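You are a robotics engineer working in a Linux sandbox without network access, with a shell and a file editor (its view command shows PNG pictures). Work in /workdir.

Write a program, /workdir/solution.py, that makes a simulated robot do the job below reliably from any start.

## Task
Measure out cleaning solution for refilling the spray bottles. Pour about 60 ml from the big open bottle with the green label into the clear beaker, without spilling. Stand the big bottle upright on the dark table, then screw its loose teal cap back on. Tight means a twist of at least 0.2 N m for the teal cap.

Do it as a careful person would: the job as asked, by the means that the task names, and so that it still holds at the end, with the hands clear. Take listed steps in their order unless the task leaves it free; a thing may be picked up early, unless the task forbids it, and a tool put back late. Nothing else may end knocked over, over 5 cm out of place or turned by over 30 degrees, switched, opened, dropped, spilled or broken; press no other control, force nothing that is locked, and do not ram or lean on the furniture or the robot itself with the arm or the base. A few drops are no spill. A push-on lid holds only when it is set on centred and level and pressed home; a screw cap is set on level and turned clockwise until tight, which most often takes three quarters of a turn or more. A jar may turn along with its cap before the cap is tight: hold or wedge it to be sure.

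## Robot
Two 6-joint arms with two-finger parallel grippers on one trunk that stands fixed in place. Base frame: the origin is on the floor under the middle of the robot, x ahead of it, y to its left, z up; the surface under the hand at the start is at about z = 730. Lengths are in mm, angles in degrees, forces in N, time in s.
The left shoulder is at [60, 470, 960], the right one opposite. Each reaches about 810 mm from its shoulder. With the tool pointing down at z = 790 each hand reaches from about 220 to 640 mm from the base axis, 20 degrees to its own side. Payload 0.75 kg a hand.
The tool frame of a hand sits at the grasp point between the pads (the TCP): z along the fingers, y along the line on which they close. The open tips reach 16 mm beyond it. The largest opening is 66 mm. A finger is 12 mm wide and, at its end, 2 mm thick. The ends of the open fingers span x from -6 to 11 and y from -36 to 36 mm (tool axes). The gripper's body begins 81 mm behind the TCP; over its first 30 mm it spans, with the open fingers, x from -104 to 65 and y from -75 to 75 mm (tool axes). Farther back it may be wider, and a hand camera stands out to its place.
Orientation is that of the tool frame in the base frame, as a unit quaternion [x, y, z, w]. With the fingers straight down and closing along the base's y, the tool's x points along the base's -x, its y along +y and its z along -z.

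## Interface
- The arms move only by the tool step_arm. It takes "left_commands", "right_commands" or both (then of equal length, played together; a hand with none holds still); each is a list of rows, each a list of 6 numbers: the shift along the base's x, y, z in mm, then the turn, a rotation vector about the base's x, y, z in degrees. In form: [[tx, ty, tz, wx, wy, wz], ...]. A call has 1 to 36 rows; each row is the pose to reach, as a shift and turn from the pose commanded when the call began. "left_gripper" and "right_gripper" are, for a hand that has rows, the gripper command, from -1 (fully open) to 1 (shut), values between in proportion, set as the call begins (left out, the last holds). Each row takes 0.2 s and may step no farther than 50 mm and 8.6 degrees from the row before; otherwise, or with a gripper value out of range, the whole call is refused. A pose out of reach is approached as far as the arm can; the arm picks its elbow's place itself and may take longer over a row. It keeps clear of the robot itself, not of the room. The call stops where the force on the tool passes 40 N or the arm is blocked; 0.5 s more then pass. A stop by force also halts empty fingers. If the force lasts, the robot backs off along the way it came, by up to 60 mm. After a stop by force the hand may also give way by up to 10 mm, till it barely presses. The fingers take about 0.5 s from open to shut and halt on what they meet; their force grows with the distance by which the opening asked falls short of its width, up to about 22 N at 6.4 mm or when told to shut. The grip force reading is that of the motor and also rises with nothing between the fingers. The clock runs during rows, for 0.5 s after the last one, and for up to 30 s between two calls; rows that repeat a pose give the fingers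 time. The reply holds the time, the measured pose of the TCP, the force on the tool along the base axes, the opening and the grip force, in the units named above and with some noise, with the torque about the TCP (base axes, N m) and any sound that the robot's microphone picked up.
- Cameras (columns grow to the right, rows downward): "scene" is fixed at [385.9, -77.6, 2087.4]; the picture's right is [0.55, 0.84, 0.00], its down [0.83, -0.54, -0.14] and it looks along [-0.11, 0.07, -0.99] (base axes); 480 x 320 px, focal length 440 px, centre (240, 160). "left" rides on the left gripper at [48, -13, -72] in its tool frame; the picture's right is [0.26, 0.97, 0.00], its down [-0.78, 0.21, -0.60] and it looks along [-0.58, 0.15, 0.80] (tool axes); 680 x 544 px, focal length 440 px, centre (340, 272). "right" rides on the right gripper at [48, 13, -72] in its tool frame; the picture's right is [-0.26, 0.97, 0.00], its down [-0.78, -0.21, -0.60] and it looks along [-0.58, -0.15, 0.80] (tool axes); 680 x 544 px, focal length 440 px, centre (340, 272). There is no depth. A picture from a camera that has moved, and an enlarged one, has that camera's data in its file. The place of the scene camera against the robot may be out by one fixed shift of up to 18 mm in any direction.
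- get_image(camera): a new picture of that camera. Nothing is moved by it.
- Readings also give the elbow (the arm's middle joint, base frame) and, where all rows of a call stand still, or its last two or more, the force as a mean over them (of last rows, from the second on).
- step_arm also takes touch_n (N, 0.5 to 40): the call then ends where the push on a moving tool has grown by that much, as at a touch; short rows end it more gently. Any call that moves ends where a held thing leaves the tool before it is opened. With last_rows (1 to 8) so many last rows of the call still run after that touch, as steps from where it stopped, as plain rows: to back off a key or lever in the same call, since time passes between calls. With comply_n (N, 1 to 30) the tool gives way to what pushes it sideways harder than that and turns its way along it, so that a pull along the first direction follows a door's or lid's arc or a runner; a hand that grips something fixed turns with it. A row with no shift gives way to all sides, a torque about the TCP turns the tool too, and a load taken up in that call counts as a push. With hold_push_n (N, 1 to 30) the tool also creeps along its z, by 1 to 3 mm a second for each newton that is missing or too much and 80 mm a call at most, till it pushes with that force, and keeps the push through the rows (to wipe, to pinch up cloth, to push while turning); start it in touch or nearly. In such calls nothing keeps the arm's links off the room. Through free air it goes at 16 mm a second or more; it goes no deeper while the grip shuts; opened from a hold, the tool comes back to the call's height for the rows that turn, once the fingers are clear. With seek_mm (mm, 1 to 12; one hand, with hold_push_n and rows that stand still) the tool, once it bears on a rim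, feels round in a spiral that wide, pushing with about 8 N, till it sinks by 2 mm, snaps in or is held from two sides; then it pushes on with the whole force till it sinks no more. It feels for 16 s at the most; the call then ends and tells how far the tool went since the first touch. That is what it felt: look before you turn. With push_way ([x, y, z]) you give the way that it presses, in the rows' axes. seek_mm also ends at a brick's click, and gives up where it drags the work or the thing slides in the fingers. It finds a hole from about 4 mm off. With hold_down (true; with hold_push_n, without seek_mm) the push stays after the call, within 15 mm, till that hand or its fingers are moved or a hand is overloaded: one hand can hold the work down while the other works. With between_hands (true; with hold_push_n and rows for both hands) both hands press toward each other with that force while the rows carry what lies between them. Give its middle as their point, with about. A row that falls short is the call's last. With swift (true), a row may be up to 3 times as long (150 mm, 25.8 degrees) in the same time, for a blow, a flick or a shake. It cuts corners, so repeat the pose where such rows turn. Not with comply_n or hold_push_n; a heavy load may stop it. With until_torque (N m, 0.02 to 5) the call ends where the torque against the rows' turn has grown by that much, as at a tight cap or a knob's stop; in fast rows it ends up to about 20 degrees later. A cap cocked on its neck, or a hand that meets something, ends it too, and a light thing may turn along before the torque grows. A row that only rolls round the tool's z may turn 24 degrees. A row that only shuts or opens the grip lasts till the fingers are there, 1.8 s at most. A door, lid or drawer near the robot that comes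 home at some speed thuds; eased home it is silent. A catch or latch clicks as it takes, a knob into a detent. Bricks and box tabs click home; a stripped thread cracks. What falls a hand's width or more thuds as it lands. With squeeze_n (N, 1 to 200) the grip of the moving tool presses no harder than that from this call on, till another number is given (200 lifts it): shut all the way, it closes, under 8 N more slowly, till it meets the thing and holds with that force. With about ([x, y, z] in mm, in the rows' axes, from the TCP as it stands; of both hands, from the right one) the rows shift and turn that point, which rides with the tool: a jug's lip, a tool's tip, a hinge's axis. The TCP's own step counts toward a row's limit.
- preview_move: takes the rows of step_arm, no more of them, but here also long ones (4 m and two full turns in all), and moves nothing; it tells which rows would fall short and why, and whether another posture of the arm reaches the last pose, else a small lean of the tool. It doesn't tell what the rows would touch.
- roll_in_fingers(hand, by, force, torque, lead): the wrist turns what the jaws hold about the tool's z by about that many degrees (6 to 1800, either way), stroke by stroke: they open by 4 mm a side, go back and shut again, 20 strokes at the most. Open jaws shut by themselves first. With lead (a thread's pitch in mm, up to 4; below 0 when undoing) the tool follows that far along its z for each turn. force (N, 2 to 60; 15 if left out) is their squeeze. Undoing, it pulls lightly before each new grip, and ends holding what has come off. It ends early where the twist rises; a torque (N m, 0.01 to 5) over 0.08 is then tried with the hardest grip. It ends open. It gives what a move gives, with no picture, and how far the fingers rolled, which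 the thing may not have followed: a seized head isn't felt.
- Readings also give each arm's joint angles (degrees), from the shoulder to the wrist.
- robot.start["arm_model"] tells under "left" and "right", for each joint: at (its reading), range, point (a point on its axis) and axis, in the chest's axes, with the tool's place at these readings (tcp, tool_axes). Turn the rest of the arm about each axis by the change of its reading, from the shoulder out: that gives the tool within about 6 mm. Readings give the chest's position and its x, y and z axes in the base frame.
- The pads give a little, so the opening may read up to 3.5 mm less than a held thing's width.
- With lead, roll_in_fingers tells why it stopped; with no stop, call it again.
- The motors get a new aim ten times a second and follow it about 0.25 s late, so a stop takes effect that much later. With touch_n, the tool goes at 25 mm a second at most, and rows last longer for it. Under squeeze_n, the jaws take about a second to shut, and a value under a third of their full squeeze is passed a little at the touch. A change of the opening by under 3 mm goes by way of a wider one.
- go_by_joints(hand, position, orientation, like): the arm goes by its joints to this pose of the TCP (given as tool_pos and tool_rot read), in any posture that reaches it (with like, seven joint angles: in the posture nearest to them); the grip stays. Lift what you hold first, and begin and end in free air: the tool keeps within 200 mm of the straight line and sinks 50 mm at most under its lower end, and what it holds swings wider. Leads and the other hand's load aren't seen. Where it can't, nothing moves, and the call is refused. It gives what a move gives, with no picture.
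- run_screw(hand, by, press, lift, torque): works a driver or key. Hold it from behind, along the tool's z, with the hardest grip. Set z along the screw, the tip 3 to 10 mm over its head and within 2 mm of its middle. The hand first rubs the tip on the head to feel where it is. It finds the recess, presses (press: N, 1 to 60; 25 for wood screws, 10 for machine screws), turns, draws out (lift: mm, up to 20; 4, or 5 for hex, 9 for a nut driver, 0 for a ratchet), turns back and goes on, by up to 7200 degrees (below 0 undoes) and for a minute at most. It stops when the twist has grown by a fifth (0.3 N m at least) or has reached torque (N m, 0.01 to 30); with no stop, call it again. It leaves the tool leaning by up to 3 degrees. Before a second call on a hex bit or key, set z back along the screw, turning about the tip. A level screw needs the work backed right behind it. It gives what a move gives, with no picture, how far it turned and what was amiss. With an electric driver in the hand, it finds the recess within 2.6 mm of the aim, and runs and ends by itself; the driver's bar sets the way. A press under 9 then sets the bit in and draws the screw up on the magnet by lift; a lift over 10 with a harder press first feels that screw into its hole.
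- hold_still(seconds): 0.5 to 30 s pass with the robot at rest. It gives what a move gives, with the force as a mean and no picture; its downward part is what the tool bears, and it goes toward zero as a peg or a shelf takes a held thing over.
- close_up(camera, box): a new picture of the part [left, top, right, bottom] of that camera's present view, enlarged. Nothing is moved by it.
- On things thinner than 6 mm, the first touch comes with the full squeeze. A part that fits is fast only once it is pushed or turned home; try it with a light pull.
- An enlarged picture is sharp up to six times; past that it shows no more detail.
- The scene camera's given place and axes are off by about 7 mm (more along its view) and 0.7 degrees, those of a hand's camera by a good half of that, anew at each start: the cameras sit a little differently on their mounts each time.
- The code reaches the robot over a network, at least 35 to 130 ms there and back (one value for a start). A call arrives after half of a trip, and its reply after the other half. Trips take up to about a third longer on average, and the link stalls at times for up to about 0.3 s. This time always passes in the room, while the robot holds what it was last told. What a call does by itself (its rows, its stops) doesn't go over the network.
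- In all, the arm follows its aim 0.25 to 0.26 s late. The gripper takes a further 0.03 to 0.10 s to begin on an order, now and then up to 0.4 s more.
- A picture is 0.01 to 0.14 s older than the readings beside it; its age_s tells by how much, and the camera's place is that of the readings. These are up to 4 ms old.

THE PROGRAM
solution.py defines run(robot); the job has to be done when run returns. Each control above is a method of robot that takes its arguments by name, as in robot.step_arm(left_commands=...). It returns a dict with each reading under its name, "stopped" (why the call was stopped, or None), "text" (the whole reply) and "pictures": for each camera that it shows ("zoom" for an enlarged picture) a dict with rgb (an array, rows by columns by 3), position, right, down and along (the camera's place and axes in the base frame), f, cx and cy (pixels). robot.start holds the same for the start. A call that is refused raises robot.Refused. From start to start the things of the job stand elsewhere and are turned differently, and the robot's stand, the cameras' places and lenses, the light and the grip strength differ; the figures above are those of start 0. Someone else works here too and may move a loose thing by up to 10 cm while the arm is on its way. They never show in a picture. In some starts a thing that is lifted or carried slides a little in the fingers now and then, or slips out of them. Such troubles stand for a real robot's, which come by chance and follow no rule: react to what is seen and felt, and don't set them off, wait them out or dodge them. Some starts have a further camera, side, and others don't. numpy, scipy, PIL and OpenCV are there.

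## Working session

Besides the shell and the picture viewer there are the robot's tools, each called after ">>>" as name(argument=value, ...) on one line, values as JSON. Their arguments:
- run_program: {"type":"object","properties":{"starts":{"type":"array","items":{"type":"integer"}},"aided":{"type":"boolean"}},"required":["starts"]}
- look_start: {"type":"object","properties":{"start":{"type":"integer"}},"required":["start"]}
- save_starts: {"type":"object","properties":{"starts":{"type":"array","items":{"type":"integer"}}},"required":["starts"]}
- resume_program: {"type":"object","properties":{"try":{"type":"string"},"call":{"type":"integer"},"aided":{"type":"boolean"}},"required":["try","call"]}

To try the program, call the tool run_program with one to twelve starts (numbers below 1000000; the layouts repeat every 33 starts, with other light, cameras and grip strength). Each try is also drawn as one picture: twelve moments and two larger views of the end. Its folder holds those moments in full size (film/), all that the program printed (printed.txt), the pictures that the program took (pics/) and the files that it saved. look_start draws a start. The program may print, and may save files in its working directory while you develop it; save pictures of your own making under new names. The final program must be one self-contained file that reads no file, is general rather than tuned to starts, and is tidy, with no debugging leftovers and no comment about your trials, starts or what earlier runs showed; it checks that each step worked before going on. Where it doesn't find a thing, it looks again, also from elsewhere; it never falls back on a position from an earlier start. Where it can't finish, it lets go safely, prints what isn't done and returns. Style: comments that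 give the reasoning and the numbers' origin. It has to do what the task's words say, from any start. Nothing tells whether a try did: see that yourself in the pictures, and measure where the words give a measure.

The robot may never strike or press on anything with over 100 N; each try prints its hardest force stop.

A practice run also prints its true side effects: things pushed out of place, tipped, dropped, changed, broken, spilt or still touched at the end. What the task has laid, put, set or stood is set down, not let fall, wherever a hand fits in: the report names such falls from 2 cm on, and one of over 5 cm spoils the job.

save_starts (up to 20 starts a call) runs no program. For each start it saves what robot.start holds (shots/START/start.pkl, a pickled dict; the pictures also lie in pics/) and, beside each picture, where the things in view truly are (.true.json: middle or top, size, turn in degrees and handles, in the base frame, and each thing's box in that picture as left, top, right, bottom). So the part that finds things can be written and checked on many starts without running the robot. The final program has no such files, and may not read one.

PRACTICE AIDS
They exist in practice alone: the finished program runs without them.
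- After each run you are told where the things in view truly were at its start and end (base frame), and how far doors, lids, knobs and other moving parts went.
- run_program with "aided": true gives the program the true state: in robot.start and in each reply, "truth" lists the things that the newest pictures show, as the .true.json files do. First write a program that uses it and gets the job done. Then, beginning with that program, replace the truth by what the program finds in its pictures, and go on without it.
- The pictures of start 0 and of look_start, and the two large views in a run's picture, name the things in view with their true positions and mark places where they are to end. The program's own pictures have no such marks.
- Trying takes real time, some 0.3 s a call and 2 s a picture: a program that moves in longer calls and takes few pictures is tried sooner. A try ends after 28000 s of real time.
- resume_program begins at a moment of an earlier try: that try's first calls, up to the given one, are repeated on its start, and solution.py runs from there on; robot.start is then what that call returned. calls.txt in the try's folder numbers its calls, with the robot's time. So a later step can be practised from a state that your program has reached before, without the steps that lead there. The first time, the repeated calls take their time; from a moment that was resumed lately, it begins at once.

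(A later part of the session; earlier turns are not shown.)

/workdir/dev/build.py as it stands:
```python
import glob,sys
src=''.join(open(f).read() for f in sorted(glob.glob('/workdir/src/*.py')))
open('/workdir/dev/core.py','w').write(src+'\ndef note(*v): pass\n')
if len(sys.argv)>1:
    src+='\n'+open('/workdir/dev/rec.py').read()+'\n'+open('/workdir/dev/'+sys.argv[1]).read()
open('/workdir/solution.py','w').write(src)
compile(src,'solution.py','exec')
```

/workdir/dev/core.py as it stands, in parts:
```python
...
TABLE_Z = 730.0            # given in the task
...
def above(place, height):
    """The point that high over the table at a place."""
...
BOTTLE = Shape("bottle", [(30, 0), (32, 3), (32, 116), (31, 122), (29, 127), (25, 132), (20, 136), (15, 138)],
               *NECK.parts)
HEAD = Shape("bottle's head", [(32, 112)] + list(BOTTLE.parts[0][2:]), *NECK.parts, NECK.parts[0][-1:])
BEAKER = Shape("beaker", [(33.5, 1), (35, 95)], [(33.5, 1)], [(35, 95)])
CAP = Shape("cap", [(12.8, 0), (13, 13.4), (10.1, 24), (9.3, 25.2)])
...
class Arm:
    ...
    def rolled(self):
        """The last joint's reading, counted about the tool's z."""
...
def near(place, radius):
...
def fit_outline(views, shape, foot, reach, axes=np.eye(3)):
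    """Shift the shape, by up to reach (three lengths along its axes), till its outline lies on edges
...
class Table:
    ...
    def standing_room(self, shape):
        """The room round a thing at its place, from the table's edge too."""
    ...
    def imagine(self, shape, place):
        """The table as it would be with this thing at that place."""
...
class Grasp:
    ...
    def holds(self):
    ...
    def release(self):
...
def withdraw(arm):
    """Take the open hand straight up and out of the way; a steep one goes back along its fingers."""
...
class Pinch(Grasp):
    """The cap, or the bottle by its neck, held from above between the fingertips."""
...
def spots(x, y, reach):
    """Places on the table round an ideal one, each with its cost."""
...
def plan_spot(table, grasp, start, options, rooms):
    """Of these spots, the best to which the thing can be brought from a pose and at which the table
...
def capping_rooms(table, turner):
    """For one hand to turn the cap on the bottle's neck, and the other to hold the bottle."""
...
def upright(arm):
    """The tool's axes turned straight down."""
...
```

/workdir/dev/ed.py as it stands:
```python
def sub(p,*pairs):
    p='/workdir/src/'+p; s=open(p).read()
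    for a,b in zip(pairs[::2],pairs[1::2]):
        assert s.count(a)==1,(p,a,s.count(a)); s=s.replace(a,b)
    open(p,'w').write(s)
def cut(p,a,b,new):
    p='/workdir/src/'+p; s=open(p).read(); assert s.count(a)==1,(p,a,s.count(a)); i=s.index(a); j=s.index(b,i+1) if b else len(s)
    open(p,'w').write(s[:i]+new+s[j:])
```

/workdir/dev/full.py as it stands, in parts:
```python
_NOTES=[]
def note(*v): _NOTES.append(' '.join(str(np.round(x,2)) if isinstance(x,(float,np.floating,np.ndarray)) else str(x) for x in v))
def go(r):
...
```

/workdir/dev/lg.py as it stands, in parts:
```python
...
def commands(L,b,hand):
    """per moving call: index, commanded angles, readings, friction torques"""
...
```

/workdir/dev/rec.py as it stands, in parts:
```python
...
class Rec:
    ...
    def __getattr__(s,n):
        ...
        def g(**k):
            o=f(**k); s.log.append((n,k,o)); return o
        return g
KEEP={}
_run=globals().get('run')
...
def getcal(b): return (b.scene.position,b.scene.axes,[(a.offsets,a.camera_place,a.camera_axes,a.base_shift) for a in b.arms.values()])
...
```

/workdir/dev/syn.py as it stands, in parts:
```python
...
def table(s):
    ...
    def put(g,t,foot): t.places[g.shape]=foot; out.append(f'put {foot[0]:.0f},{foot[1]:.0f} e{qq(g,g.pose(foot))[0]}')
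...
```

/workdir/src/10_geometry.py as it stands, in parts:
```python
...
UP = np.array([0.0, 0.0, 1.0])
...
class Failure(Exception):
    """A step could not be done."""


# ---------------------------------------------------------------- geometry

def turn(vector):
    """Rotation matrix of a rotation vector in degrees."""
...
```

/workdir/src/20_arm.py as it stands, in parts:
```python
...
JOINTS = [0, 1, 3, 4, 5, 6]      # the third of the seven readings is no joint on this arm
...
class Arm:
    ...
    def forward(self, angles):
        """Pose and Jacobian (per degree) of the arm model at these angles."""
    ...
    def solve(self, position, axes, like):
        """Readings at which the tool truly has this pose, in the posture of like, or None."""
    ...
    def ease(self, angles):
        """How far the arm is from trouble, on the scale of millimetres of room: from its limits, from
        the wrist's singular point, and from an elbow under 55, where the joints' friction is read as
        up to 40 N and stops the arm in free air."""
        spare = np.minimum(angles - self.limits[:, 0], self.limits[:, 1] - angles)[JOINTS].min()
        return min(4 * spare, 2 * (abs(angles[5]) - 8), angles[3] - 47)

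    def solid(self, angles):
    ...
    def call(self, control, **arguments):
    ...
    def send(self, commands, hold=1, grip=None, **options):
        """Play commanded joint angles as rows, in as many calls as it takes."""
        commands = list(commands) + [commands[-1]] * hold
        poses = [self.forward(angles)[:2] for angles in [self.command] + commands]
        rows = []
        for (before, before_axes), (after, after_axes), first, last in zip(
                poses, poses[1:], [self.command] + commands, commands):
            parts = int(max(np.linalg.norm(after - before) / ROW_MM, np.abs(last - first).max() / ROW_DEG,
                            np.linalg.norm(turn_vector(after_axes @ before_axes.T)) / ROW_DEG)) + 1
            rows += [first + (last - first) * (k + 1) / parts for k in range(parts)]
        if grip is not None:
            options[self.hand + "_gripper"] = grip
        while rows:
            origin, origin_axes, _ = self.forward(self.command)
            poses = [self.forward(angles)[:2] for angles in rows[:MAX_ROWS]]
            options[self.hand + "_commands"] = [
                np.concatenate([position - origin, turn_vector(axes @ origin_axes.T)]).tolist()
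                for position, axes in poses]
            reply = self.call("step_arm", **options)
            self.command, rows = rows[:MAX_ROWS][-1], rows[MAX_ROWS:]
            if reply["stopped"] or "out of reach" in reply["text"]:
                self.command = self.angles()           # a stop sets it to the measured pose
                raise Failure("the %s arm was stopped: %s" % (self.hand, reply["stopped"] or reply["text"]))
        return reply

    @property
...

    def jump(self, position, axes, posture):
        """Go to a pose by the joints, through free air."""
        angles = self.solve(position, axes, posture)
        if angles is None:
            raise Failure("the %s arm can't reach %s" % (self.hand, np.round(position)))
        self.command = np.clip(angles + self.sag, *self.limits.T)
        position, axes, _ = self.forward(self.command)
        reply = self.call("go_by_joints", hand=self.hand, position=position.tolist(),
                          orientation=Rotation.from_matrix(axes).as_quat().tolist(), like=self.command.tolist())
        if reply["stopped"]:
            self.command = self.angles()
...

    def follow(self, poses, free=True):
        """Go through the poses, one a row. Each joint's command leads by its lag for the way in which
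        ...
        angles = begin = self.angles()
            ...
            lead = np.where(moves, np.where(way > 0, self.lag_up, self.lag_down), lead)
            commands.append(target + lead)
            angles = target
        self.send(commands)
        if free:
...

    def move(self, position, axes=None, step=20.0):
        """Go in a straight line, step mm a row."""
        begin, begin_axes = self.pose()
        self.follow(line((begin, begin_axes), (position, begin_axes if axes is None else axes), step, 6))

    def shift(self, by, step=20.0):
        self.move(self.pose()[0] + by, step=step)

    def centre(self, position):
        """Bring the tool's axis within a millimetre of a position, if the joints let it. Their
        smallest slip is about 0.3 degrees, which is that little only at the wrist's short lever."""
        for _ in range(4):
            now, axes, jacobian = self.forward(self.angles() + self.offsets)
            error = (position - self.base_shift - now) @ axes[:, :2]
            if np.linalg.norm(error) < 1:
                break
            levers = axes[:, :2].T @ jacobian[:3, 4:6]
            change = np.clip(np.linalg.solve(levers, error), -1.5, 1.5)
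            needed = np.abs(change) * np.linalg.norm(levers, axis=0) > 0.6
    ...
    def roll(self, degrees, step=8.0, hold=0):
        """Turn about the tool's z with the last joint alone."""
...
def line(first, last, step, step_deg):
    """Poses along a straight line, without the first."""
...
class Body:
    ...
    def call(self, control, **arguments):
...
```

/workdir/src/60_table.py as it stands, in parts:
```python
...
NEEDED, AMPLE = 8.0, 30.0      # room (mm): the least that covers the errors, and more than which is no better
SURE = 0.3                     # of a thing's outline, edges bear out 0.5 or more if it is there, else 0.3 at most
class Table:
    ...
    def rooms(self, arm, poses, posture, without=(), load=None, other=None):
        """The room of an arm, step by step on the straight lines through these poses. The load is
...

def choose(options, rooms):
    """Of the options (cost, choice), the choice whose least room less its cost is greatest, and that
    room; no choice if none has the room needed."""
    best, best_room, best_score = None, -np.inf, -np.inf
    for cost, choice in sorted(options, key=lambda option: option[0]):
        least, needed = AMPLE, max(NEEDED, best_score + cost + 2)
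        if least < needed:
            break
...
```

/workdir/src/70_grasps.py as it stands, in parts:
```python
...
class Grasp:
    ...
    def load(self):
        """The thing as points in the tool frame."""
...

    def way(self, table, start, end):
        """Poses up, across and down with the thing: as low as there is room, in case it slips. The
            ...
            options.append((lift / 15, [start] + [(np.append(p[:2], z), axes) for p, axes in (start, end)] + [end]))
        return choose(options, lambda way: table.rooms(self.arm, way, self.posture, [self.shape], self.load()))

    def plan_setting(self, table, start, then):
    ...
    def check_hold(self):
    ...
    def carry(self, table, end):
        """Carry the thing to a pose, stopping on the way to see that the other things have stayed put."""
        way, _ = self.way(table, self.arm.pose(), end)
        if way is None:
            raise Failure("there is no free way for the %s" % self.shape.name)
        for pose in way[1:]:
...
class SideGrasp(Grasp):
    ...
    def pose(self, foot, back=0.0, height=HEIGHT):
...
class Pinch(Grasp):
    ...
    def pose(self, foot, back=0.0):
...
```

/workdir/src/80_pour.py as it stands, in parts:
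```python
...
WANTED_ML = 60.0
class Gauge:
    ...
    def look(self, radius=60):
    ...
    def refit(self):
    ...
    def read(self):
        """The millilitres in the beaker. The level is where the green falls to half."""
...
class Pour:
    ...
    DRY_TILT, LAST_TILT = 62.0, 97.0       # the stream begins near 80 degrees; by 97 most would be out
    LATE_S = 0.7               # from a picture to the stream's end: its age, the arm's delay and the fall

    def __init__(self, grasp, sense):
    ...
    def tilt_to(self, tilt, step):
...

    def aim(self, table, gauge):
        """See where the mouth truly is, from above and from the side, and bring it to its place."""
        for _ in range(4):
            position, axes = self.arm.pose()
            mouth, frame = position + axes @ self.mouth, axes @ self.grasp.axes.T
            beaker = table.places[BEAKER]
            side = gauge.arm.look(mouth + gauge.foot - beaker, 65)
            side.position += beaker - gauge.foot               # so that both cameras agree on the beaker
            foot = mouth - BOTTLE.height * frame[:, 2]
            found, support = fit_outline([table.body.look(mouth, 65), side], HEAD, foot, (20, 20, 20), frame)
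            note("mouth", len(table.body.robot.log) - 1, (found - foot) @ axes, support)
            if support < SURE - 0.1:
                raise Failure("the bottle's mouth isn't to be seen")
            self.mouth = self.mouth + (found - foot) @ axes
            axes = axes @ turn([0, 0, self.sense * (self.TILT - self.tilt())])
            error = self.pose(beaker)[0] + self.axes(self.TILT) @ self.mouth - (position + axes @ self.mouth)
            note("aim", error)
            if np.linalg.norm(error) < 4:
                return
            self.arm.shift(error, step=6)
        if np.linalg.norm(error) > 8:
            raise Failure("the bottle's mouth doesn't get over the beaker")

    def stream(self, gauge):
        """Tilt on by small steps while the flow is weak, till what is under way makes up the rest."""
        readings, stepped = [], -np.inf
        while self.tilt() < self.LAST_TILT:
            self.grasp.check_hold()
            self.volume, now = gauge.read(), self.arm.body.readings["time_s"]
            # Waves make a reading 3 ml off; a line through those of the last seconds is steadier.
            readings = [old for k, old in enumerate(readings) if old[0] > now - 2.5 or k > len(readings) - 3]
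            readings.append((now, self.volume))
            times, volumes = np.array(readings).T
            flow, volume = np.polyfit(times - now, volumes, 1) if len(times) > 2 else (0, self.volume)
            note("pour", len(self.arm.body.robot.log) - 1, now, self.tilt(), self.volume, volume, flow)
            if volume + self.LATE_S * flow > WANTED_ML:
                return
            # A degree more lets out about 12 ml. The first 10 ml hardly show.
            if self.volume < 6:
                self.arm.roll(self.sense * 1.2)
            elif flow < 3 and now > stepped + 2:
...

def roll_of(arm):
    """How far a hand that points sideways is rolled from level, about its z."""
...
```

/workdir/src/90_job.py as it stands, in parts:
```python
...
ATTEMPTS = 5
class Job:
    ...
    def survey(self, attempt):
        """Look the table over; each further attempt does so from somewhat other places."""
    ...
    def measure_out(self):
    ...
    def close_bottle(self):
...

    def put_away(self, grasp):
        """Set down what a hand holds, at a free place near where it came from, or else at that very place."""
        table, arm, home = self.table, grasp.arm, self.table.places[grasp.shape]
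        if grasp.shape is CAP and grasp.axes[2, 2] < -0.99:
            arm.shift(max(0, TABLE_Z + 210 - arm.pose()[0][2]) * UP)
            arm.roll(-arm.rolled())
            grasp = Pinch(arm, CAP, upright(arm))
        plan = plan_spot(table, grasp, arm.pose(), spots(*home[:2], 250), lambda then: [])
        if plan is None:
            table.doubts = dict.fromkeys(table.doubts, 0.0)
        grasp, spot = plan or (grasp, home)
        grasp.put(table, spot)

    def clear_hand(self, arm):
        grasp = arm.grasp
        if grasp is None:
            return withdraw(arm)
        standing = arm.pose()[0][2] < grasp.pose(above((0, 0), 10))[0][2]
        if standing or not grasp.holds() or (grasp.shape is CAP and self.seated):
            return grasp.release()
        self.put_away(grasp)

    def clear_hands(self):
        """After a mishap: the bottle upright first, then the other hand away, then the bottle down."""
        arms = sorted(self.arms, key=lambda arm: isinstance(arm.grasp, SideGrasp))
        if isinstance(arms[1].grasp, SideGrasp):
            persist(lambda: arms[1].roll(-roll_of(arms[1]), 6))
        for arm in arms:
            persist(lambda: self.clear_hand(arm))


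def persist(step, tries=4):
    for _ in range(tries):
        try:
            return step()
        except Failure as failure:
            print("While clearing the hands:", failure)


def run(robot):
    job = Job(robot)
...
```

```bash
cd /workdir && python3 - <<'E'
import sys; sys.path.insert(0,'dev')
from ed import *
sub('10_geometry.py','''    """A step could not be done."""
''','''    """A step could not be done."""


class Stopped(Failure):
    """An arm was stopped on its way."""
''')
sub('20_arm.py','''        """How far the arm is from trouble, on the scale of millimetres of room: from its limits, from
        the wrist's singular point, and from an elbow under 55, where the joints' friction is read as
        up to 40 N and stops the arm in free air."""
        spare = np.minimum(angles - self.limits[:, 0], self.limits[:, 1] - angles)[JOINTS].min()
        return min(4 * spare, 2 * (abs(angles[5]) - 8), angles[3] - 47)
''','''        """How far the arm is from trouble, on the scale of millimetres of room: from its limits, from
        the wrist's singular point, and from a straight elbow. With that, the shoulder's friction is read
        as 40 N and stops a lift in free air: under 68 degrees if the bottle is held out sideways."""
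        spare = np.minimum(angles - self.limits[:, 0], self.limits[:, 1] - angles)[JOINTS].min()
        return min(4 * spare, 2 * (abs(angles[5]) - 8), angles[3] - (63 if angles[5] < 0 else 52))
''',
'''            if reply["stopped"] or "out of reach" in reply["text"]:
                self.command = self.angles()           # a stop sets it to the measured pose
                raise Failure("the %s arm was stopped: %s" % (self.hand, reply["stopped"] or reply["text"]))
        return reply
''','''            self.check_stop(reply)

    def check_stop(self, reply):
        if reply["stopped"] or "out of reach" in reply["text"]:
            self.command = self.angles()               # a stop sets it to the measured pose
            note("STOP", self.hand, len(self.body.robot.log) - 1, self.angles(), reply["stopped"])
            raise Stopped("the %s arm was stopped: %s" % (self.hand, reply["stopped"] or "out of reach"))
''')
cut('20_arm.py','    def jump(self, position, axes, posture):','    def follow(','''    def jump(self, position, axes, posture, tries=3):
        """Go to a pose by the joints, through free air, where only their friction can stop the arm."""
        angles = self.solve(position, axes, posture)
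        if angles is None:
            raise Failure("the %s arm can't reach %s" % (self.hand, np.round(position)))
        command = np.clip(angles + self.sag, *self.limits.T)
        aim, aim_axes, _ = self.forward(command)
        reply = self.call("go_by_joints", hand=self.hand, position=aim.tolist(),
                          orientation=Rotation.from_matrix(aim_axes).as_quat().tolist(), like=command.tolist())
        self.command = command
        try:
            self.check_stop(reply)
        except Stopped:
            if tries == 1:
                raise
            self.jump(position, axes, posture, tries - 1)

''')
sub('20_arm.py','''            commands.append(target + lead)
''','''            # A stretched arm lifts by half a degree a row at most: speed adds to the shoulder's friction.
            parts = 1 + max(int(2 * (angles[1] - target[1])), 0) * (angles[3] < 95)
            commands += list(np.linspace(angles, target, parts + 1)[1:] + lead)
''')
cut('20_arm.py','    def move(self, position, axes=None, step=20.0):','    def shift(','''    def move(self, position, axes=None, step=20.0):
        """Go in a straight line, step mm a row. Friction may keep the arm under its aim or stop it there:
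        it then goes on. A stop above the aim means that it has met something."""
        axes = self.pose()[1] if axes is None else axes
        for _ in range(4):
            try:
                self.follow(line(self.pose(), (position, axes), step, 6))
            except Stopped:
                if self.pose()[0][2] > position[2]:
                    raise
                self.shift_up_slowly = True
            else:
                if self.pose()[0][2] > position[2] - 9:
                    return
            step = min(step, 6)
        raise Failure("the %s arm doesn't get up to %s" % (self.hand, np.round(position)))

''')
sub('20_arm.py','''                self.shift_up_slowly = True
''','')
sub('60_table.py','''def choose(options, rooms):''','''def choose(options, rooms, enough=NEEDED):''','''max(NEEDED, best_score + cost + 2)''','''max(enough, best_score + cost + 2)''',
'no choice if none has the room needed.','no choice if none has enough room.')
sub('70_grasps.py','''    def way(self, table, start, end):''','''    def way(self, table, start, end, enough=NEEDED):''',
'''        return choose(options, lambda way: table.rooms(self.arm, way, self.posture, [self.shape], self.load()))
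''','''        return choose(options, lambda way: table.rooms(self.arm, way, self.posture, [self.shape], self.load()), enough)
''',
'''        way, _ = self.way(table, self.arm.pose(), end)
        if way is None:
''','''        # The arm is never quite where it was planned to be; the way need be no freer than its ends.
        ends = [self.arm.pose(), end]
        enough = min(min(table.rooms(self.arm, [pose], self.posture, [self.shape], self.load())) for pose in ends)
        way, _ = self.way(table, *ends, min(enough, NEEDED) - 3)
        if way is None:
''')
cut('80_pour.py','    def aim(self, table, gauge):','def roll_of(arm):','''    def aim(self, table, gauge):
        """See where the mouth truly is, from above and from the side, and bring it to its place."""
        for within in (5, 7, 9, 12):       # the stream has 20 mm to spare all round
            position, axes = self.arm.pose()
            mouth, frame = position + axes @ self.mouth, axes @ self.grasp.axes.T
            beaker = table.places[BEAKER]
            side = gauge.arm.look(mouth + gauge.foot - beaker, 65)
            side.position += beaker - gauge.foot               # so that both cameras agree on the beaker
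            foot = mouth - BOTTLE.height * frame[:, 2]
            found, support = fit_outline([table.body.look(mouth, 65), side], HEAD, foot, (20, 20, 20), frame)
            note("mouth", len(table.body.robot.log) - 1, (found - foot) @ axes, support)
            if support < SURE - 0.1:
                raise Failure("the bottle's mouth isn't to be seen")
            self.mouth = self.mouth + (found - foot) @ axes
            tilted = axes @ turn([0, 0, self.sense * (self.TILT - self.tilt())])
            error = self.pose(beaker)[0] + self.axes(self.TILT) @ self.mouth - (position + tilted @ self.mouth)
            note("aim", error)
            if np.linalg.norm(error[:2]) < within and -2 * within < error[2] < within / 2:
                return
            # The loaded shoulder sticks at a small lift, but follows well on the way down.
            self.arm.move(position + error + 25 * UP, axes, step=6)
            self.arm.move(position + error + 2 * UP, axes, step=5)
        raise Failure("the bottle's mouth doesn't get over the beaker")

    def stream(self, gauge):
        """Tilt on by small steps while the flow is weak, till what is under way makes up the rest."""
        times, volumes, step = [], [], 0.0
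        for _ in range(60):
            self.arm.roll(self.sense * step)       # even if it is none: pictures don't tell the time
            self.grasp.check_hold()
            self.volume = gauge.read()
            if self.volume < 6:                    # the first 10 ml hardly show
                step = 1.2
            else:
                # Waves put a reading up to 4 ml off, and three readings span one wave.
                self.volume = np.mean([self.volume, gauge.read(), gauge.read()])
                times.append(self.arm.body.readings["time_s"])
                volumes.append(self.volume)
                flow = np.polyfit(times[-3:], volumes[-3:], 1)[0] if len(times) > 1 else 0.0
                note("flow", flow)
                if self.volume + self.LATE_S * flow > WANTED_ML:
                    return
                # At a fixed tilt the flow dies away in about 4 s; a degree more lets out 12 ml more.
                weak = len(times) > 2 and step == 0 and self.volume + 4 * flow < WANTED_ML + 2
                step = 0.6 * weak
            note("pour", len(self.arm.body.robot.log) - 1, self.arm.body.readings["time_s"], self.tilt(), self.volume, step)
            if self.tilt() > self.LAST_TILT:
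                return

    def run(self, gauge):
        """Pour, measure at rest, and top up if it is short."""
        tilt = self.DRY_TILT + 8
        for _ in range(4):
            self.tilt_to(tilt, 2.5)
            gauge.refit()
            self.stream(gauge)
            tilt = self.tilt() - 0.5
            self.arm.roll(-self.sense * 16)
            self.arm.call("hold_still", seconds=2)
            gauge.refit()
            self.volume = np.median([gauge.read() for _ in range(3)])
            note("rest", self.volume)
            if self.volume > WANTED_ML - 4 or tilt + 0.5 > self.LAST_TILT:
                return


''')
sub('80_pour.py','''    LATE_S = 0.7               # from a picture to the stream's end: its age, the arm's delay and the fall
''','''    # From the pictures to the stream's end: their age, the arm's delay and the fall are 0.9 s, and
    # the next look would come 1.1 s later.
    LATE_S = 0.9 + 1.1 / 2
''')
sub('../dev/rec.py','''def note(*v): _NOTES.append(' '.join(str(np.round(x,2)) if isinstance(x,(float,np.floating,np.ndarray)) else str(x) for x in v))''',
'''def note(*v): open('notes.txt','a').write(' '.join(str(np.round(x,2)) if isinstance(x,(float,np.floating,np.ndarray)) else str(x) for x in v)+'\\n')''') if False else None
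E
grep -n "_NOTES" dev/*.py; python3 dev/build.py
(python3 dev/syn.py 0 v > /tmp/s0.txt 2>&1 &  python3 dev/syn.py 1 v > /tmp/s1.txt 2>&1; wait); sort -n /tmp/s0.txt /tmp/s1.txt | cut -c1-260; python3 dev/tab.py | head -40
```

```text
dev/full.py:1:_NOTES=[]
dev/full.py:2:def note(*v): _NOTES.append(' '.join(str(np.round(x,2)) if isinstance(x,(float,np.floating,np.ndarray)) else str(x) for x in v))
dev/full.py:6:        open('notes.txt','w').write('\n'.join(_NOTES)+'\n')
0 take bot Pr103; put 305,-45 e77; take bot Sl104; POUR l room 23 s1 off 0 q[131, -19, -68]; put 330,-45 e105; take bot Sl105; take cap Pr122 14s
1 [l g15 e78 p(25, 1, 94)]; [r g25 e115 p(15, -1, 78)]; take bot Sl78; POUR l room 15 s1 off 0 q[94, -16, -44]; put 380,-70 e93; take bot Sl93; take cap Pr116 3s
2 [l g16 e79 p(25, 1, 132)]; [r g21 e108 p(16, -1, 79)]; take bot Sr108; POUR r room 16 s-1 off -10 q[79, 6, -35]; put 330,-45 e122; take cap Pr114; put 300,-245 e106; take bot Sl105; take cap Pr125 11s
3 [l g15 e86 p(25, 1, 117)]; take bot Sl86; POUR l room 15 s1 off 60 q[117, 83, -78]; put 280,-145 e80; take cap Pr72; put 350,-270 e129; take bot Sl82; take cap Pr120 82s
4 [l g17 e80 p(25, 1, 99)]; take bot Sl80; POUR l room 17 s1 off 0 q[99, -16, -47]; put 330,-45 e105; take bot Sl105; take cap Pr122 4s
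5 [l g21 e86 p(25, 1, 110)]; [r g30 e105 pNone]; take bot Sl86; POUR l room 21 s1 off 0 q[110, -16, -53]; put 330,-70 e99; take bot Sl96; take cap Pr110 9s
6 [r g12 e125 p(24, -1, 87)]; take bot Sr125; POUR r room 12 s-1 off 0 q[87, -16, -40]; put 355,-95 e128; take cap Pr115; put 300,-220 e101; take bot Sl91; take cap Pr121 24s
7 [l g25 e88 p(22, 1, 85)]; [r g19 e122 p(12, -1, 75)]; take bot Sl88; POUR l room 22 s1 off 0 q[85, -17, -39]; put 280,-20 e111; take bot Sl108; take cap Pr115 6s
8 [r g18 e94 pNone]; take bot Sr94; put 255,5 e107; take bot Sl102; POUR l room 25 s1 off 0 q[103, -16, -50]; put 255,5 e110; take bot Sl102; take cap Pr73 27s
9 [r g27 e107 p(25, -1, 88)]; take bot Sr107; POUR r room 25 s-1 off -10 q[88, 5, -40]; put 330,-70 e126; take bot Sl96; take cap Pr110 8s
10 [r g17 e131 p(25, -1, 105)]; take bot Sr131; POUR r room 17 s-1 off 0 q[105, -16, -51]; put 255,-5 e110; FAIL Failure("the cap can't be brought within reach") 235s
11 [r g27 e94 pNone]; take bot Sr94; put 330,-95 e124; take bot Sl90; POUR l room 25 s1 off 0 q[105, -16, -51]; put 330,-70 e99; take bot Sl96; take cap Pr97 14s
12 [r g23 e86 p(16, -1, 79)]; take bot Sr86; POUR r room 16 s-1 off -10 q[79, 6, -35]; put 255,-70 e120; take bot Sl92; take cap Pr91 5s
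13 [r g20 e106 pNone]; take bot Sr106; put 330,-70 e122; take bot Sl96; POUR l room 18 s1 off 10 q[81, 6, -36]; put 330,-70 e99; take bot Sl96; take cap Pr80 21s
14 [l g8 e89 p(18, 1, 147)]; take bot Sl89; POUR l room 8 s1 off 0 q[147, -24, -80]; put 255,-120 e75; take cap Pr78; put 375,-270 e123; take bot Sl78; take cap Pr115 19s
15 [l g21 e110 p(25, 1, 149)]; [r g15 e92 pNone]; take bot Sl110; POUR l room 21 s1 off -20 q[149, -65, -82]; put 355,145 e106; take cap Pl73; put 425,320 e106; take bot Sr77; take cap Pl110 47s
16 take bot Pr95; put 305,-70 e94; take bot Sl99; POUR l room 25 s1 off 0 q[101, -16, -48]; put 330,-70 e100; take bot Sl99; take cap Pr118 8s
17 [l g27 e90 p(25, 1, 92)]; [r g25 e100 pNone]; take bot Sl90; POUR l room 25 s1 off 0 q[92, -16, -43]; put 305,-45 e103; take bot Sl100; take cap Pr107 5s
18 [r g27 e99 p(9, -1, 72)]; take bot Sr99; POUR r room 9 s-1 off -10 q[72, 7, -31]; put 330,-70 e126; take bot Sl96; take cap Pr109 9s
19 [l g29 e93 pNone]; [r g25 e114 p(20, -1, 83)]; take bot Sr114; POUR r room 20 s-1 off -10 q[83, 6, -37]; put 305,-70 e124; take bot Sl99; take cap Pr96 5s
20 [r g27 e103 p(25, -1, 90)]; take bot Sr103; POUR r room 25 s-1 off 0 q[90, -16, -42]; put 330,-70 e123; take bot Sl99; take cap Pr110 8s
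21 [l g14 e84 p(24, 1, 138)]; [r g25 e114 p(25, -1, 91)]; take bot Sr114; POUR r room 25 s-1 off 0 q[91, -16, -43]; put 380,-70 e121; take bot Sl76; take cap Pr122 5s
22 [l g30 e102 p(25, 1, 95)]; [r g27 e113 p(9, -1, 72)]; take bot Sl102; POUR l room 25 s1 off 0 q[95, -16, -45]; put 305,-45 e103; take bot Sl99; take cap Pr102 22s
23 [l g25 e90 p(15, 1, 78)]; [r g27 e105 pNone]; take bot Sl90; POUR l room 15 s1 off 10 q[78, 7, -34]; put 330,-70 e99; take bot Sl96; take cap Pr91 6s
24 [r g10 e131 p(20, -1, 91)]; take bot Sr131; POUR r room 10 s-1 off 0 q[91, -16, -43]; put 330,-70 e123; take bot Sl96; take cap Pr114 7s
25 [l g28 e91 p(19, 1, 82)]; [r g20 e83 pNone]; take bot Sl91; POUR l room 19 s1 off 10 q[82, 6, -36]; put 330,-70 e99; take cap Pr81; put 350,-270 e127; take bot Sl96; take cap Pr120 17s
26 [r g27 e131 p(25, -1, 103)]; take bot Sr131; POUR r room 25 s-1 off 0 q[103, -16, -49]; put 280,-45 e116; take bot Sl107; take cap Pr119 9s
27 [r g27 e91 p(13, -1, 76)]; take bot Sr91; POUR r room 13 s-1 off -10 q[76, 7, -33]; put 330,-70 e126; take cap Pr84; put 350,-270 e140; take bot Sl96; take cap Pr120 32s
28 [r g27 e106 p(23, -1, 86)]; take bot Sr106; POUR r room 23 s-1 off 0 q[86, -17, -40]; put 280,-70 e121; take cap Pr116; put 325,-270 e137; take bot Sl101; take cap Pr125 6s
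29 [r g30 e99 pNone]; take bot Sr99; put 380,-70 e119; take bot Sl93; POUR l room 25 s1 off 0 q[136, -20, -71]; put 380,-70 e93; take bot Sl93; take cap Pr115 13s
30 [l g29 e102 p(9, -1, 108)]; take bot Sl102; POUR l room 9 s-1 off 0 q[108, 16, -52]; put 305,-20 e109; take cap Pr82; put 350,-270 e132; take bot Sl105; take cap Pr120 10s
31 [r g16 e123 p(23, -1, 86)]; take bot Sr123; POUR r room 16 s-1 off -10 q[86, 5, -39]; put 280,-20 e117; take bot Sl108; take cap Pr117 6s
32 [l g16 e83 p(25, 1, 92)]; [r g12 e130 pNone]; take bot Sl83; POUR l room 16 s1 off 0 q[92, -16, -43]; put 330,-70 e100; take bot Sl96; take cap Pr122 5s
0 B [382, -232, 808] [64, 64, 156] y160 K [397, 159, 777] [75, 71, 95] y18 C [275, -200, 740] [26, 26, 20] y180 T [700, 92, 730] [860, 1200] y180 ['scene', 'right', 'left']
     [('white ', [388, -355]), ('pink s', [458, -381]), ('purple', [515, -373])] [353.2, 26.7, 1028.2] [275.2, -223.5, 1161.4] [0.1, 0.0, 959.9] [ 385.9  -77.6 2087.4]
1 B [444, -92, 808] [64, 64, 156] y36 K [514, 50, 777] [75, 71, 95] y-165 C [313, -200, 740] [26, 26, 20] y180 T [750, 92, 730] [860, 1200] y180 ['scene', 'right', 'left']
     [('white ', [426, -355]), ('pink s', [496, -381]), ('purple', [553, -373])] [334.7, 115.4, 1031.0] [319.5, -152.6, 1031.6] [0.1, 0.1, 959.9] [ 451.6    0.  1706.2]
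2 B [459, -59, 808] [64, 64, 156] y-94 K [373, 141, 777] [75, 71, 95] y-17 C - T [700, 92, 730] [860, 1200] y-180 ['scene', 'right', 'left']
     [('white ', [375, -355]), ('pink s', [445, -381]), ('purple', [502, -373])] [264.4, 120.7, 1079.4] [319.3, -153.0, 1031.9] [-0.0, -0.0, 960.1] [ 489.8  -25.  1669. ]
3 B [577, 126, 808] [64, 64, 156] y64 K [518, 255, 777] [75, 71, 95] y2 C [400, -20, 740] [26, 26, 20] y180 T [650, 92, 730] [860, 1200] y180 ['scene', 'right', 'left']
     [('white ', [512, -174]), ('pink s', [583, -201])] [295.8, 195.5, 1122.9] [289.2, -24.1, 1062.2] [-0.1, -0.1, 959.8] [ 503.2  104.3 1691.2]
4 B [254, -112, 808] [64, 64, 156] y-69 K [422, -11, 777] [75, 71, 95] y109 C - T [650, 92, 730] [860, 1200] y180 ['scene', 'right', 'left']
     [('white ', [381, -355]), ('pink s', [451, -381]), ('purple', [508, -373])] [349.7, 55.3, 1028.9] [307.3, -284.7, 1158.1] [0.1, 0.1, 960.1] [ 355.7 -128.1 1700.6]
5 B [455, -46, 808] [64, 64, 156] y141 K [488, 111, 777] [75, 71, 95] y78 C [400, -274, 740] [26, 26, 20] y180 T [650, 92, 730] [860, 1200] y180 ['scene', 'right', 'left']
     [] [271.4, 102.3, 1069.4] [263.3, -121.5, 1093.6] [0.0, 0.0, 960.0] [ 510.7 -118.1 1702.7]
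6 B [347, -70, 808] [64, 64, 156] y-16 K [378, 91, 777] [75, 71, 95] y-175 C - T [650, 92, 730] [860, 1200] y-180 ['scene', 'right', 'left']
     [('white ', [336, -355]), ('pink s', [406, -381]), ('purple', [463, -373])] [327.3, 135.4, 1030.5] [307.5, -175.2, 1068.2] [-0.2, 0.1, 960.2] [ 370.    -6.2 1693. ]
7 B [390, -83, 808] [64, 64, 156] y-25 K [543, 34, 777] [75, 71, 95] y166 C [318, -200, 740] [26, 26, 20] y180 T [650, 92, 730] [860, 1200] y180 ['scene', 'right', 'left']
     [('white ', [431, -355]), ('pink s', [501, -381]), ('purple', [558, -373])] [284.2, 56.8, 1073.2] [301.3, -186.8, 1117.3] [0.1, -0.0, 960.0] [ 442.   -70.4 1722.6]
8 B [540, -95, 808] [64, 64, 156] y31 K [523, 115, 777] [75, 71, 95] y165 C [400, -76, 740] [26, 26, 20] y-180 T [650, 92, 730] [860, 1200] y-180 ['scene', 'right', 'left']
     [('white ', [512, -231]), ('pink s', [583, -258]), ('purple', [639, -249])] [271.8, 100.4, 1075.0] [305.8, -179.4, 1094.7] [0.0, 0.0, 960.0] [ 460.3  -24.7 1698.1]
9 B [566, -197, 808] [64, 64, 156] y135 K [506, 14, 777] [75, 71, 95] y-178 C [400, -271, 740] [26, 26, 20] y-180 T [650, 92, 730] [860, 1200] y-180 ['scene', 'right', 'left']
     [('white ', [512, -426]), ('pink s', [583, -453]), ('purple', [639, -444])] [350.2, 53.1, 1028.9] [358.7, -291.3, 1070.6] [-0.1, 0.0, 959.9] [ 555.8 -112.3 2008.5]
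10 B [301, -118, 808] [64, 64, 156] y40 K [339, 33, 777] [75, 71, 95] y6 C [360, -200, 740] [26, 26, 20] y180 T [650, 92, 730] [860, 1200] y180 ['scene', 'right', 'left']
     [('white ', [472, -355]), ('pink s', [542, -381]), ('purple', [599, -373])] [348.9, 61.6, 1029.6] [314.4, -276.4, 1115.0] [0.1, -0.0, 959.9] [ 249.2 -140.6 1676.5]
11 B [592, -135, 808] [64, 64, 156] y70 K [546, 159, 777] [75, 71, 95] y143 C [450, -259, 740] [26, 26, 20] y180 T [700, 92, 730] [860, 1200] y180 ['scene', 'right', 'left']
     [('white ', [562, -414])] [280.2, 76.1, 1092.2] [318.9, -153.9, 1066.2] [0.1, -0.0, 959.9] [ 461.6 -135.1 2076.8]
12 B [527, -10, 808] [64, 64, 156] y-158 K [414, 119, 777] [75, 71, 95] y-52 C [400, -153, 740] [26, 26, 20] y-180 T [650, 92, 730] [860, 1200] y-180 ['scene', 'right', 'left']
     [('white ', [512, -308]), ('pink s', [583, -334]), ('purple', [639, -325])] [309.1, 173.9, 1111.6] [329.7, -128.9, 1030.6] [0.1, 0.1, 960.0] [ 507.4  -57.1 1652.5]
13 B [577, -213, 808] [64, 64, 156] y-92 K [607, 66, 777] [75, 71, 95] y129 C [480, -200, 740] [26, 26, 20] y-180 T [600, 92, 730] [860, 1200] y-180 ['scene', 'right', 'left']
     [('white ', [592, -355])] [338.4, 103.2, 1030.5] [304.1, -181.3, 1078.5] [0.0, 0.0, 959.9] [ 506.6 -224.9 1698.4]
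14 B [450, 129, 808] [64, 64, 156] y-92 K [339, 216, 777] [75, 71, 95] y116 C [400, -52, 740] [26, 26, 20] y180 T [650, 42, 730] [860, 1200] y180 ['scene', 'right', 'left']
     [('blue s', [520, 400]), ('white ', [512, -207]), ('green ', [630, 420]), ('pink s', [583, -234])] [362.2, 315.4, 1108.4] [290.0, -5.5, 1029.4] [-0.0, -0.1, 960.1] [ 426.8  144.3 1654. ]
15 B [412, 37, 808] [64, 64, 156] y-17 K [301, 321, 777] [75, 71, 95] y95 C [332, -21, 740] [26, 26, 20] y-135 T [430, 489, 730] [860, 1200] y-135 ['scene', 'right', 'left']
     [('white ', [521, -52]), ('pink s', [589, -20]), ('purple', [624, 26])] [284.9, 210.8, 1127.5] [287.2, -41.9, 1082.4] [0.1, -0.1, 960.3] [ 504.1  120.9 1685.3]
16 B [403, -159, 808] [64, 64, 156] y-113 K [447, 21, 777] [75, 71, 95] y-29 C - T [600, 92, 730] [860, 1200] y-180 ['scene', 'right', 'left']
     [('white ', [462, -409]), ('pink s', [533, -435]), ('purple', [589, -426])] [346.7, 72.5, 1029.7] [410.8, -316.3, 1031.5] [-0.0, -0.0, 959.9] [ 319.3 -168.  1708.2]
17 B [469, -26, 808] [64, 64, 156] y107 K [578, 117, 777] [75, 71, 95] y62 C [366, -200, 740] [26, 26, 20] y180 T [650, 92, 730] [860, 1200] y180 ['scene', 'right', 'left']
     [('white ', [479, -355])] [265.0, 119.2, 1068.9] [274.1, -93.9, 1096.2] [0.1, 0.0, 960.0] [ 498.9  -16.4 1740.4]
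18 B [571, -141, 808] [64, 64, 156] y-95 K [582, 3, 777] [75, 71, 95] y63 C [400, -263, 740] [26, 26, 20] y180 T [650, 92, 730] [860, 1200] y180 ['scene', 'right', 'left']
     [('white ', [512, -418])] [282.4, 67.2, 1094.8] [291.3, -202.3, 1128.9] [-0.0, -0.0, 960.0] [ 573.7  -83.7 1698.4]
19 B [409, -52, 808] [64, 64, 156] y8 K [585, -48, 777] [75, 71, 95] y-93 C [419, -200, 740] [26, 26, 20] y-180 T [700, 92, 730] [860, 1200] y-180 ['scene', 'right', 'left', 'side']
     [('white ', [532, -355])] [349.8, 53.2, 1028.7] [309.9, -171.4, 1105.1] [-0.1, -0.0, 960.0] [ 542.5  -38.5 1667. ]
```

```bash
cd /workdir && cat > dev/map.py <<'E'
import sys; sys.path.insert(0,'dev')
from syn import *
T=table(int(sys.argv[1])); arms=T.body.arms; print({s.name:p[:2] for s,p in T.places.items()})
ys=range(220,-221,-25); xs=range(505,229,-25)
def show(name,f):
    print(name); print('     '+' '.join('%4d'%y for y in ys))
    for x in xs:
        print('%4d '%x+' '.join(('%4d'%r if r>=0 else '   .') for r in (min(30,f(above((x,y),0))) for y in ys)))
def lim(g):
    m=30
    for r in g:
        m=min(m,r)
        if m<0: break
    return m
for h in sys.argv[2]:
    a=arms['left' if h=='l' else 'right']
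    def cap(p):
        t=T.imagine(BOTTLE,p)
        return -1 if t.standing_room(BOTTLE)<10 else lim(capping_rooms(t,a))
    show('turner '+h,cap)
E
python3 dev/map.py 10 r > /tmp/s0.txt & python3 dev/map.py 10 l > /tmp/s1.txt; wait; cat /tmp/s0.txt /tmp/s1.txt
```

```text
{'bottle': array([ 301., -118.]), 'cap': array([ 360., -200.]), 'beaker': array([339.,  33.])}
turner r
      220  195  170  145  120   95   70   45   20   -5  -30  -55  -80 -105 -130 -155 -180 -205
 505    .    .    .    .    .    .    .    .    .    .    .    .    .    .    .    .    .    .
 480    .    .    .    .    .    .    .    .    .    .    .    .    .    .    .    .    .    .
 455    .    .    .    .    .    .    .    .    .    .    .    .    .    .    .    .    .    .
 430    .    .    .    .    .    .    .    .    .    .    .    .    .    .    .    .    .    .
 405    .    .    .    .    .    .    .    .    .    .    .    .    .    .    .    .    .    .
 380    .    .    .    .    .    .    .    .    .    .    .    .    .    .    .    .    .    .
 355    .    .    .    .    .    .    .    .    .    .    .    .    .    .    .    .    .    .
 330    .    .    .    .    .    .    .    .    .    .    .    .    .    .    .    .    .    .
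 305    .    .    .    .    .    .    .    .    .    .    .    .    .    .    .    .    .    .
 280    .    .    .    .    .    .    .    .    .    .    .    .    .    .    .    .    .    .
 255    .    .    .    .    .    .    .    .    .    .    .    .    .    .    .    .    .    .
 230    .    .    .    .    .    .    .    .    .    .    .    .    .    .    .    .    .    .
{'bottle': array([ 301., -118.]), 'cap': array([ 360., -200.]), 'beaker': array([339.,  33.])}
turner l
      220  195  170  145  120   95   70   45   20   -5  -30  -55  -80 -105 -130 -155 -180 -205
 505    .    .    .    .    .    .    .    .    .    .    .    .    .    .    .    .    .    .
 480    .    .    .    .    .    .    .    .    .    .    .    .    .    .    .    .    .    .
 455    .    .    .    .    .    .    .    .    .    .    .    .    .    .    .    .    .    .
 430    .    .    .    .    .    .    .    .    .    .    .    .    .    .    .    .    .    .
 405    .    .    .    .    .    .    .    .    .    .    .    .    .    .    .    .    .    .
 380    .    .    .    .    .    .    .    .    .    .    .    .    .    .    .    .    .    .
 355    .    .    .    .    .    .    .    .    .    .    .    .    .    .    .    .    .    .
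 330    .    .    .    .    .    .    .    .    .    .    .    .    .    .    .    .    .    .
 305    .    .    .    .    .    .    .    .    .    .    .    .    .    .    .    .    .    .
 280    .    .    .    .    .    .    .    .    .    .    .    .    .    .    .    .    .    .
 255    .    .    .    .    .    .    .    .    .    8    .    .    .    .    .    .    .    .
 230    .    .    .    .    .    .    .    .    .    .    .    .    .    .    .    .    .    .
```

```bash
cd /workdir && cat > dev/full.py <<'E'
def note(*v):
    with open('notes.txt','a') as f: f.write(' '.join(str(np.round(x,2)) if isinstance(x,(float,np.floating,np.ndarray)) else str(x) for x in v)+'\n')
def go(r):
    try: _run(r)
    finally:
        j=KEEP.pop('job'); KEEP['cal']=getcal(j.body); KEEP['start']=r.start
        if j.table: KEEP['table']=dict(places={s.name:p for s,p in j.table.places.items()},tab=j.table.tab,to_edge=j.table.to_edge.astype(np.float16),clutter=[(h,d.astype(np.float16)) for h,d in j.table.clutter])
        print('END t',j.body.readings['time_s'],'calls',len(r.log))
E
python3 - <<'E'
import sys; sys.path.insert(0,'dev')
from ed import *
sub('../dev/rec.py','''            o=f(**k); s.log.append((n,k,o)); return o''','''            if len(s.log)>1100: raise RuntimeError('too many calls')
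            o=f(**k); s.log.append((n,k,o)); return o''')
cut('90_job.py','    def put_away(self, grasp):',None,'''    def put_away(self, grasp):
        """Set down what a hand holds at a free place nearby, or else where it came from."""
        table, arm, home = self.table, grasp.arm, self.table.places[grasp.shape]
        if grasp.shape is CAP and grasp.axes[2, 2] < -0.99:
            arm.shift(max(0, TABLE_Z + 210 - arm.pose()[0][2]) * UP)
            arm.roll(-arm.rolled())
            grasp = Pinch(arm, CAP, upright(arm))
        # Lifted a little, it is clear of whatever it was near.
        start = arm.pose()[0] + 100 * UP, arm.pose()[1]
        plan = plan_spot(table, grasp, start, spots(*home[:2], 250), lambda then: [])
        if plan is None:
            table.doubts = dict.fromkeys(table.doubts, 0.0)
        grasp, spot = plan or (grasp, home)
        grasp.put(table, spot)

    def clear_hand(self, arm):
        grasp = arm.grasp
        if grasp is None:
            return withdraw(arm)
        standing = arm.pose()[0][2] < grasp.pose(above((0, 0), 10))[0][2]
        if standing or not grasp.holds() or (grasp.shape is CAP and self.seated):
            return grasp.release()
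        self.put_away(grasp)

    def clear_hands(self):
        """After a mishap: the bottle upright first, then the other hand away, then the bottle down."""
        arms = sorted(self.arms, key=lambda arm: isinstance(arm.grasp, SideGrasp))
        if isinstance(arms[1].grasp, SideGrasp):
            persist(lambda: arms[1].roll(-roll_of(arms[1]), 6))
        for arm in arms:
            persist(lambda: self.clear_hand(arm))


def persist(step, tries=4):
    for _ in range(tries):
        try:
            return step()
        except Failure as failure:
            print("While clearing the hands:", failure)


def run(robot):
    job = Job(robot)
    KEEP["job"] = job
    for attempt in range(ATTEMPTS):
        try:
            job.survey(attempt)
            if not job.poured:
                job.measure_out()
            job.close_bottle()
            print("Done: %.0f ml are in the beaker, and the bottle stands capped." % job.volume)
            return
        except Failure as failure:
            print("Attempt %d: %s" % (attempt + 1, failure))
            note("FAILURE", len(robot.log) - 1, str(failure))
            job.clear_hands()
        if any(arm.grasp for arm in job.arms):
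            print("Not done: a hand found no safe place to let go.")
            break
    if not job.poured:
        print("Not done: the beaker holds about %.0f ml, not %.0f." % (job.volume, WANTED_ML))
    print("Not done: the cap isn't screwed on tight.")
''')
E
python3 dev/build.py full.py
```

```text
(no output)
```

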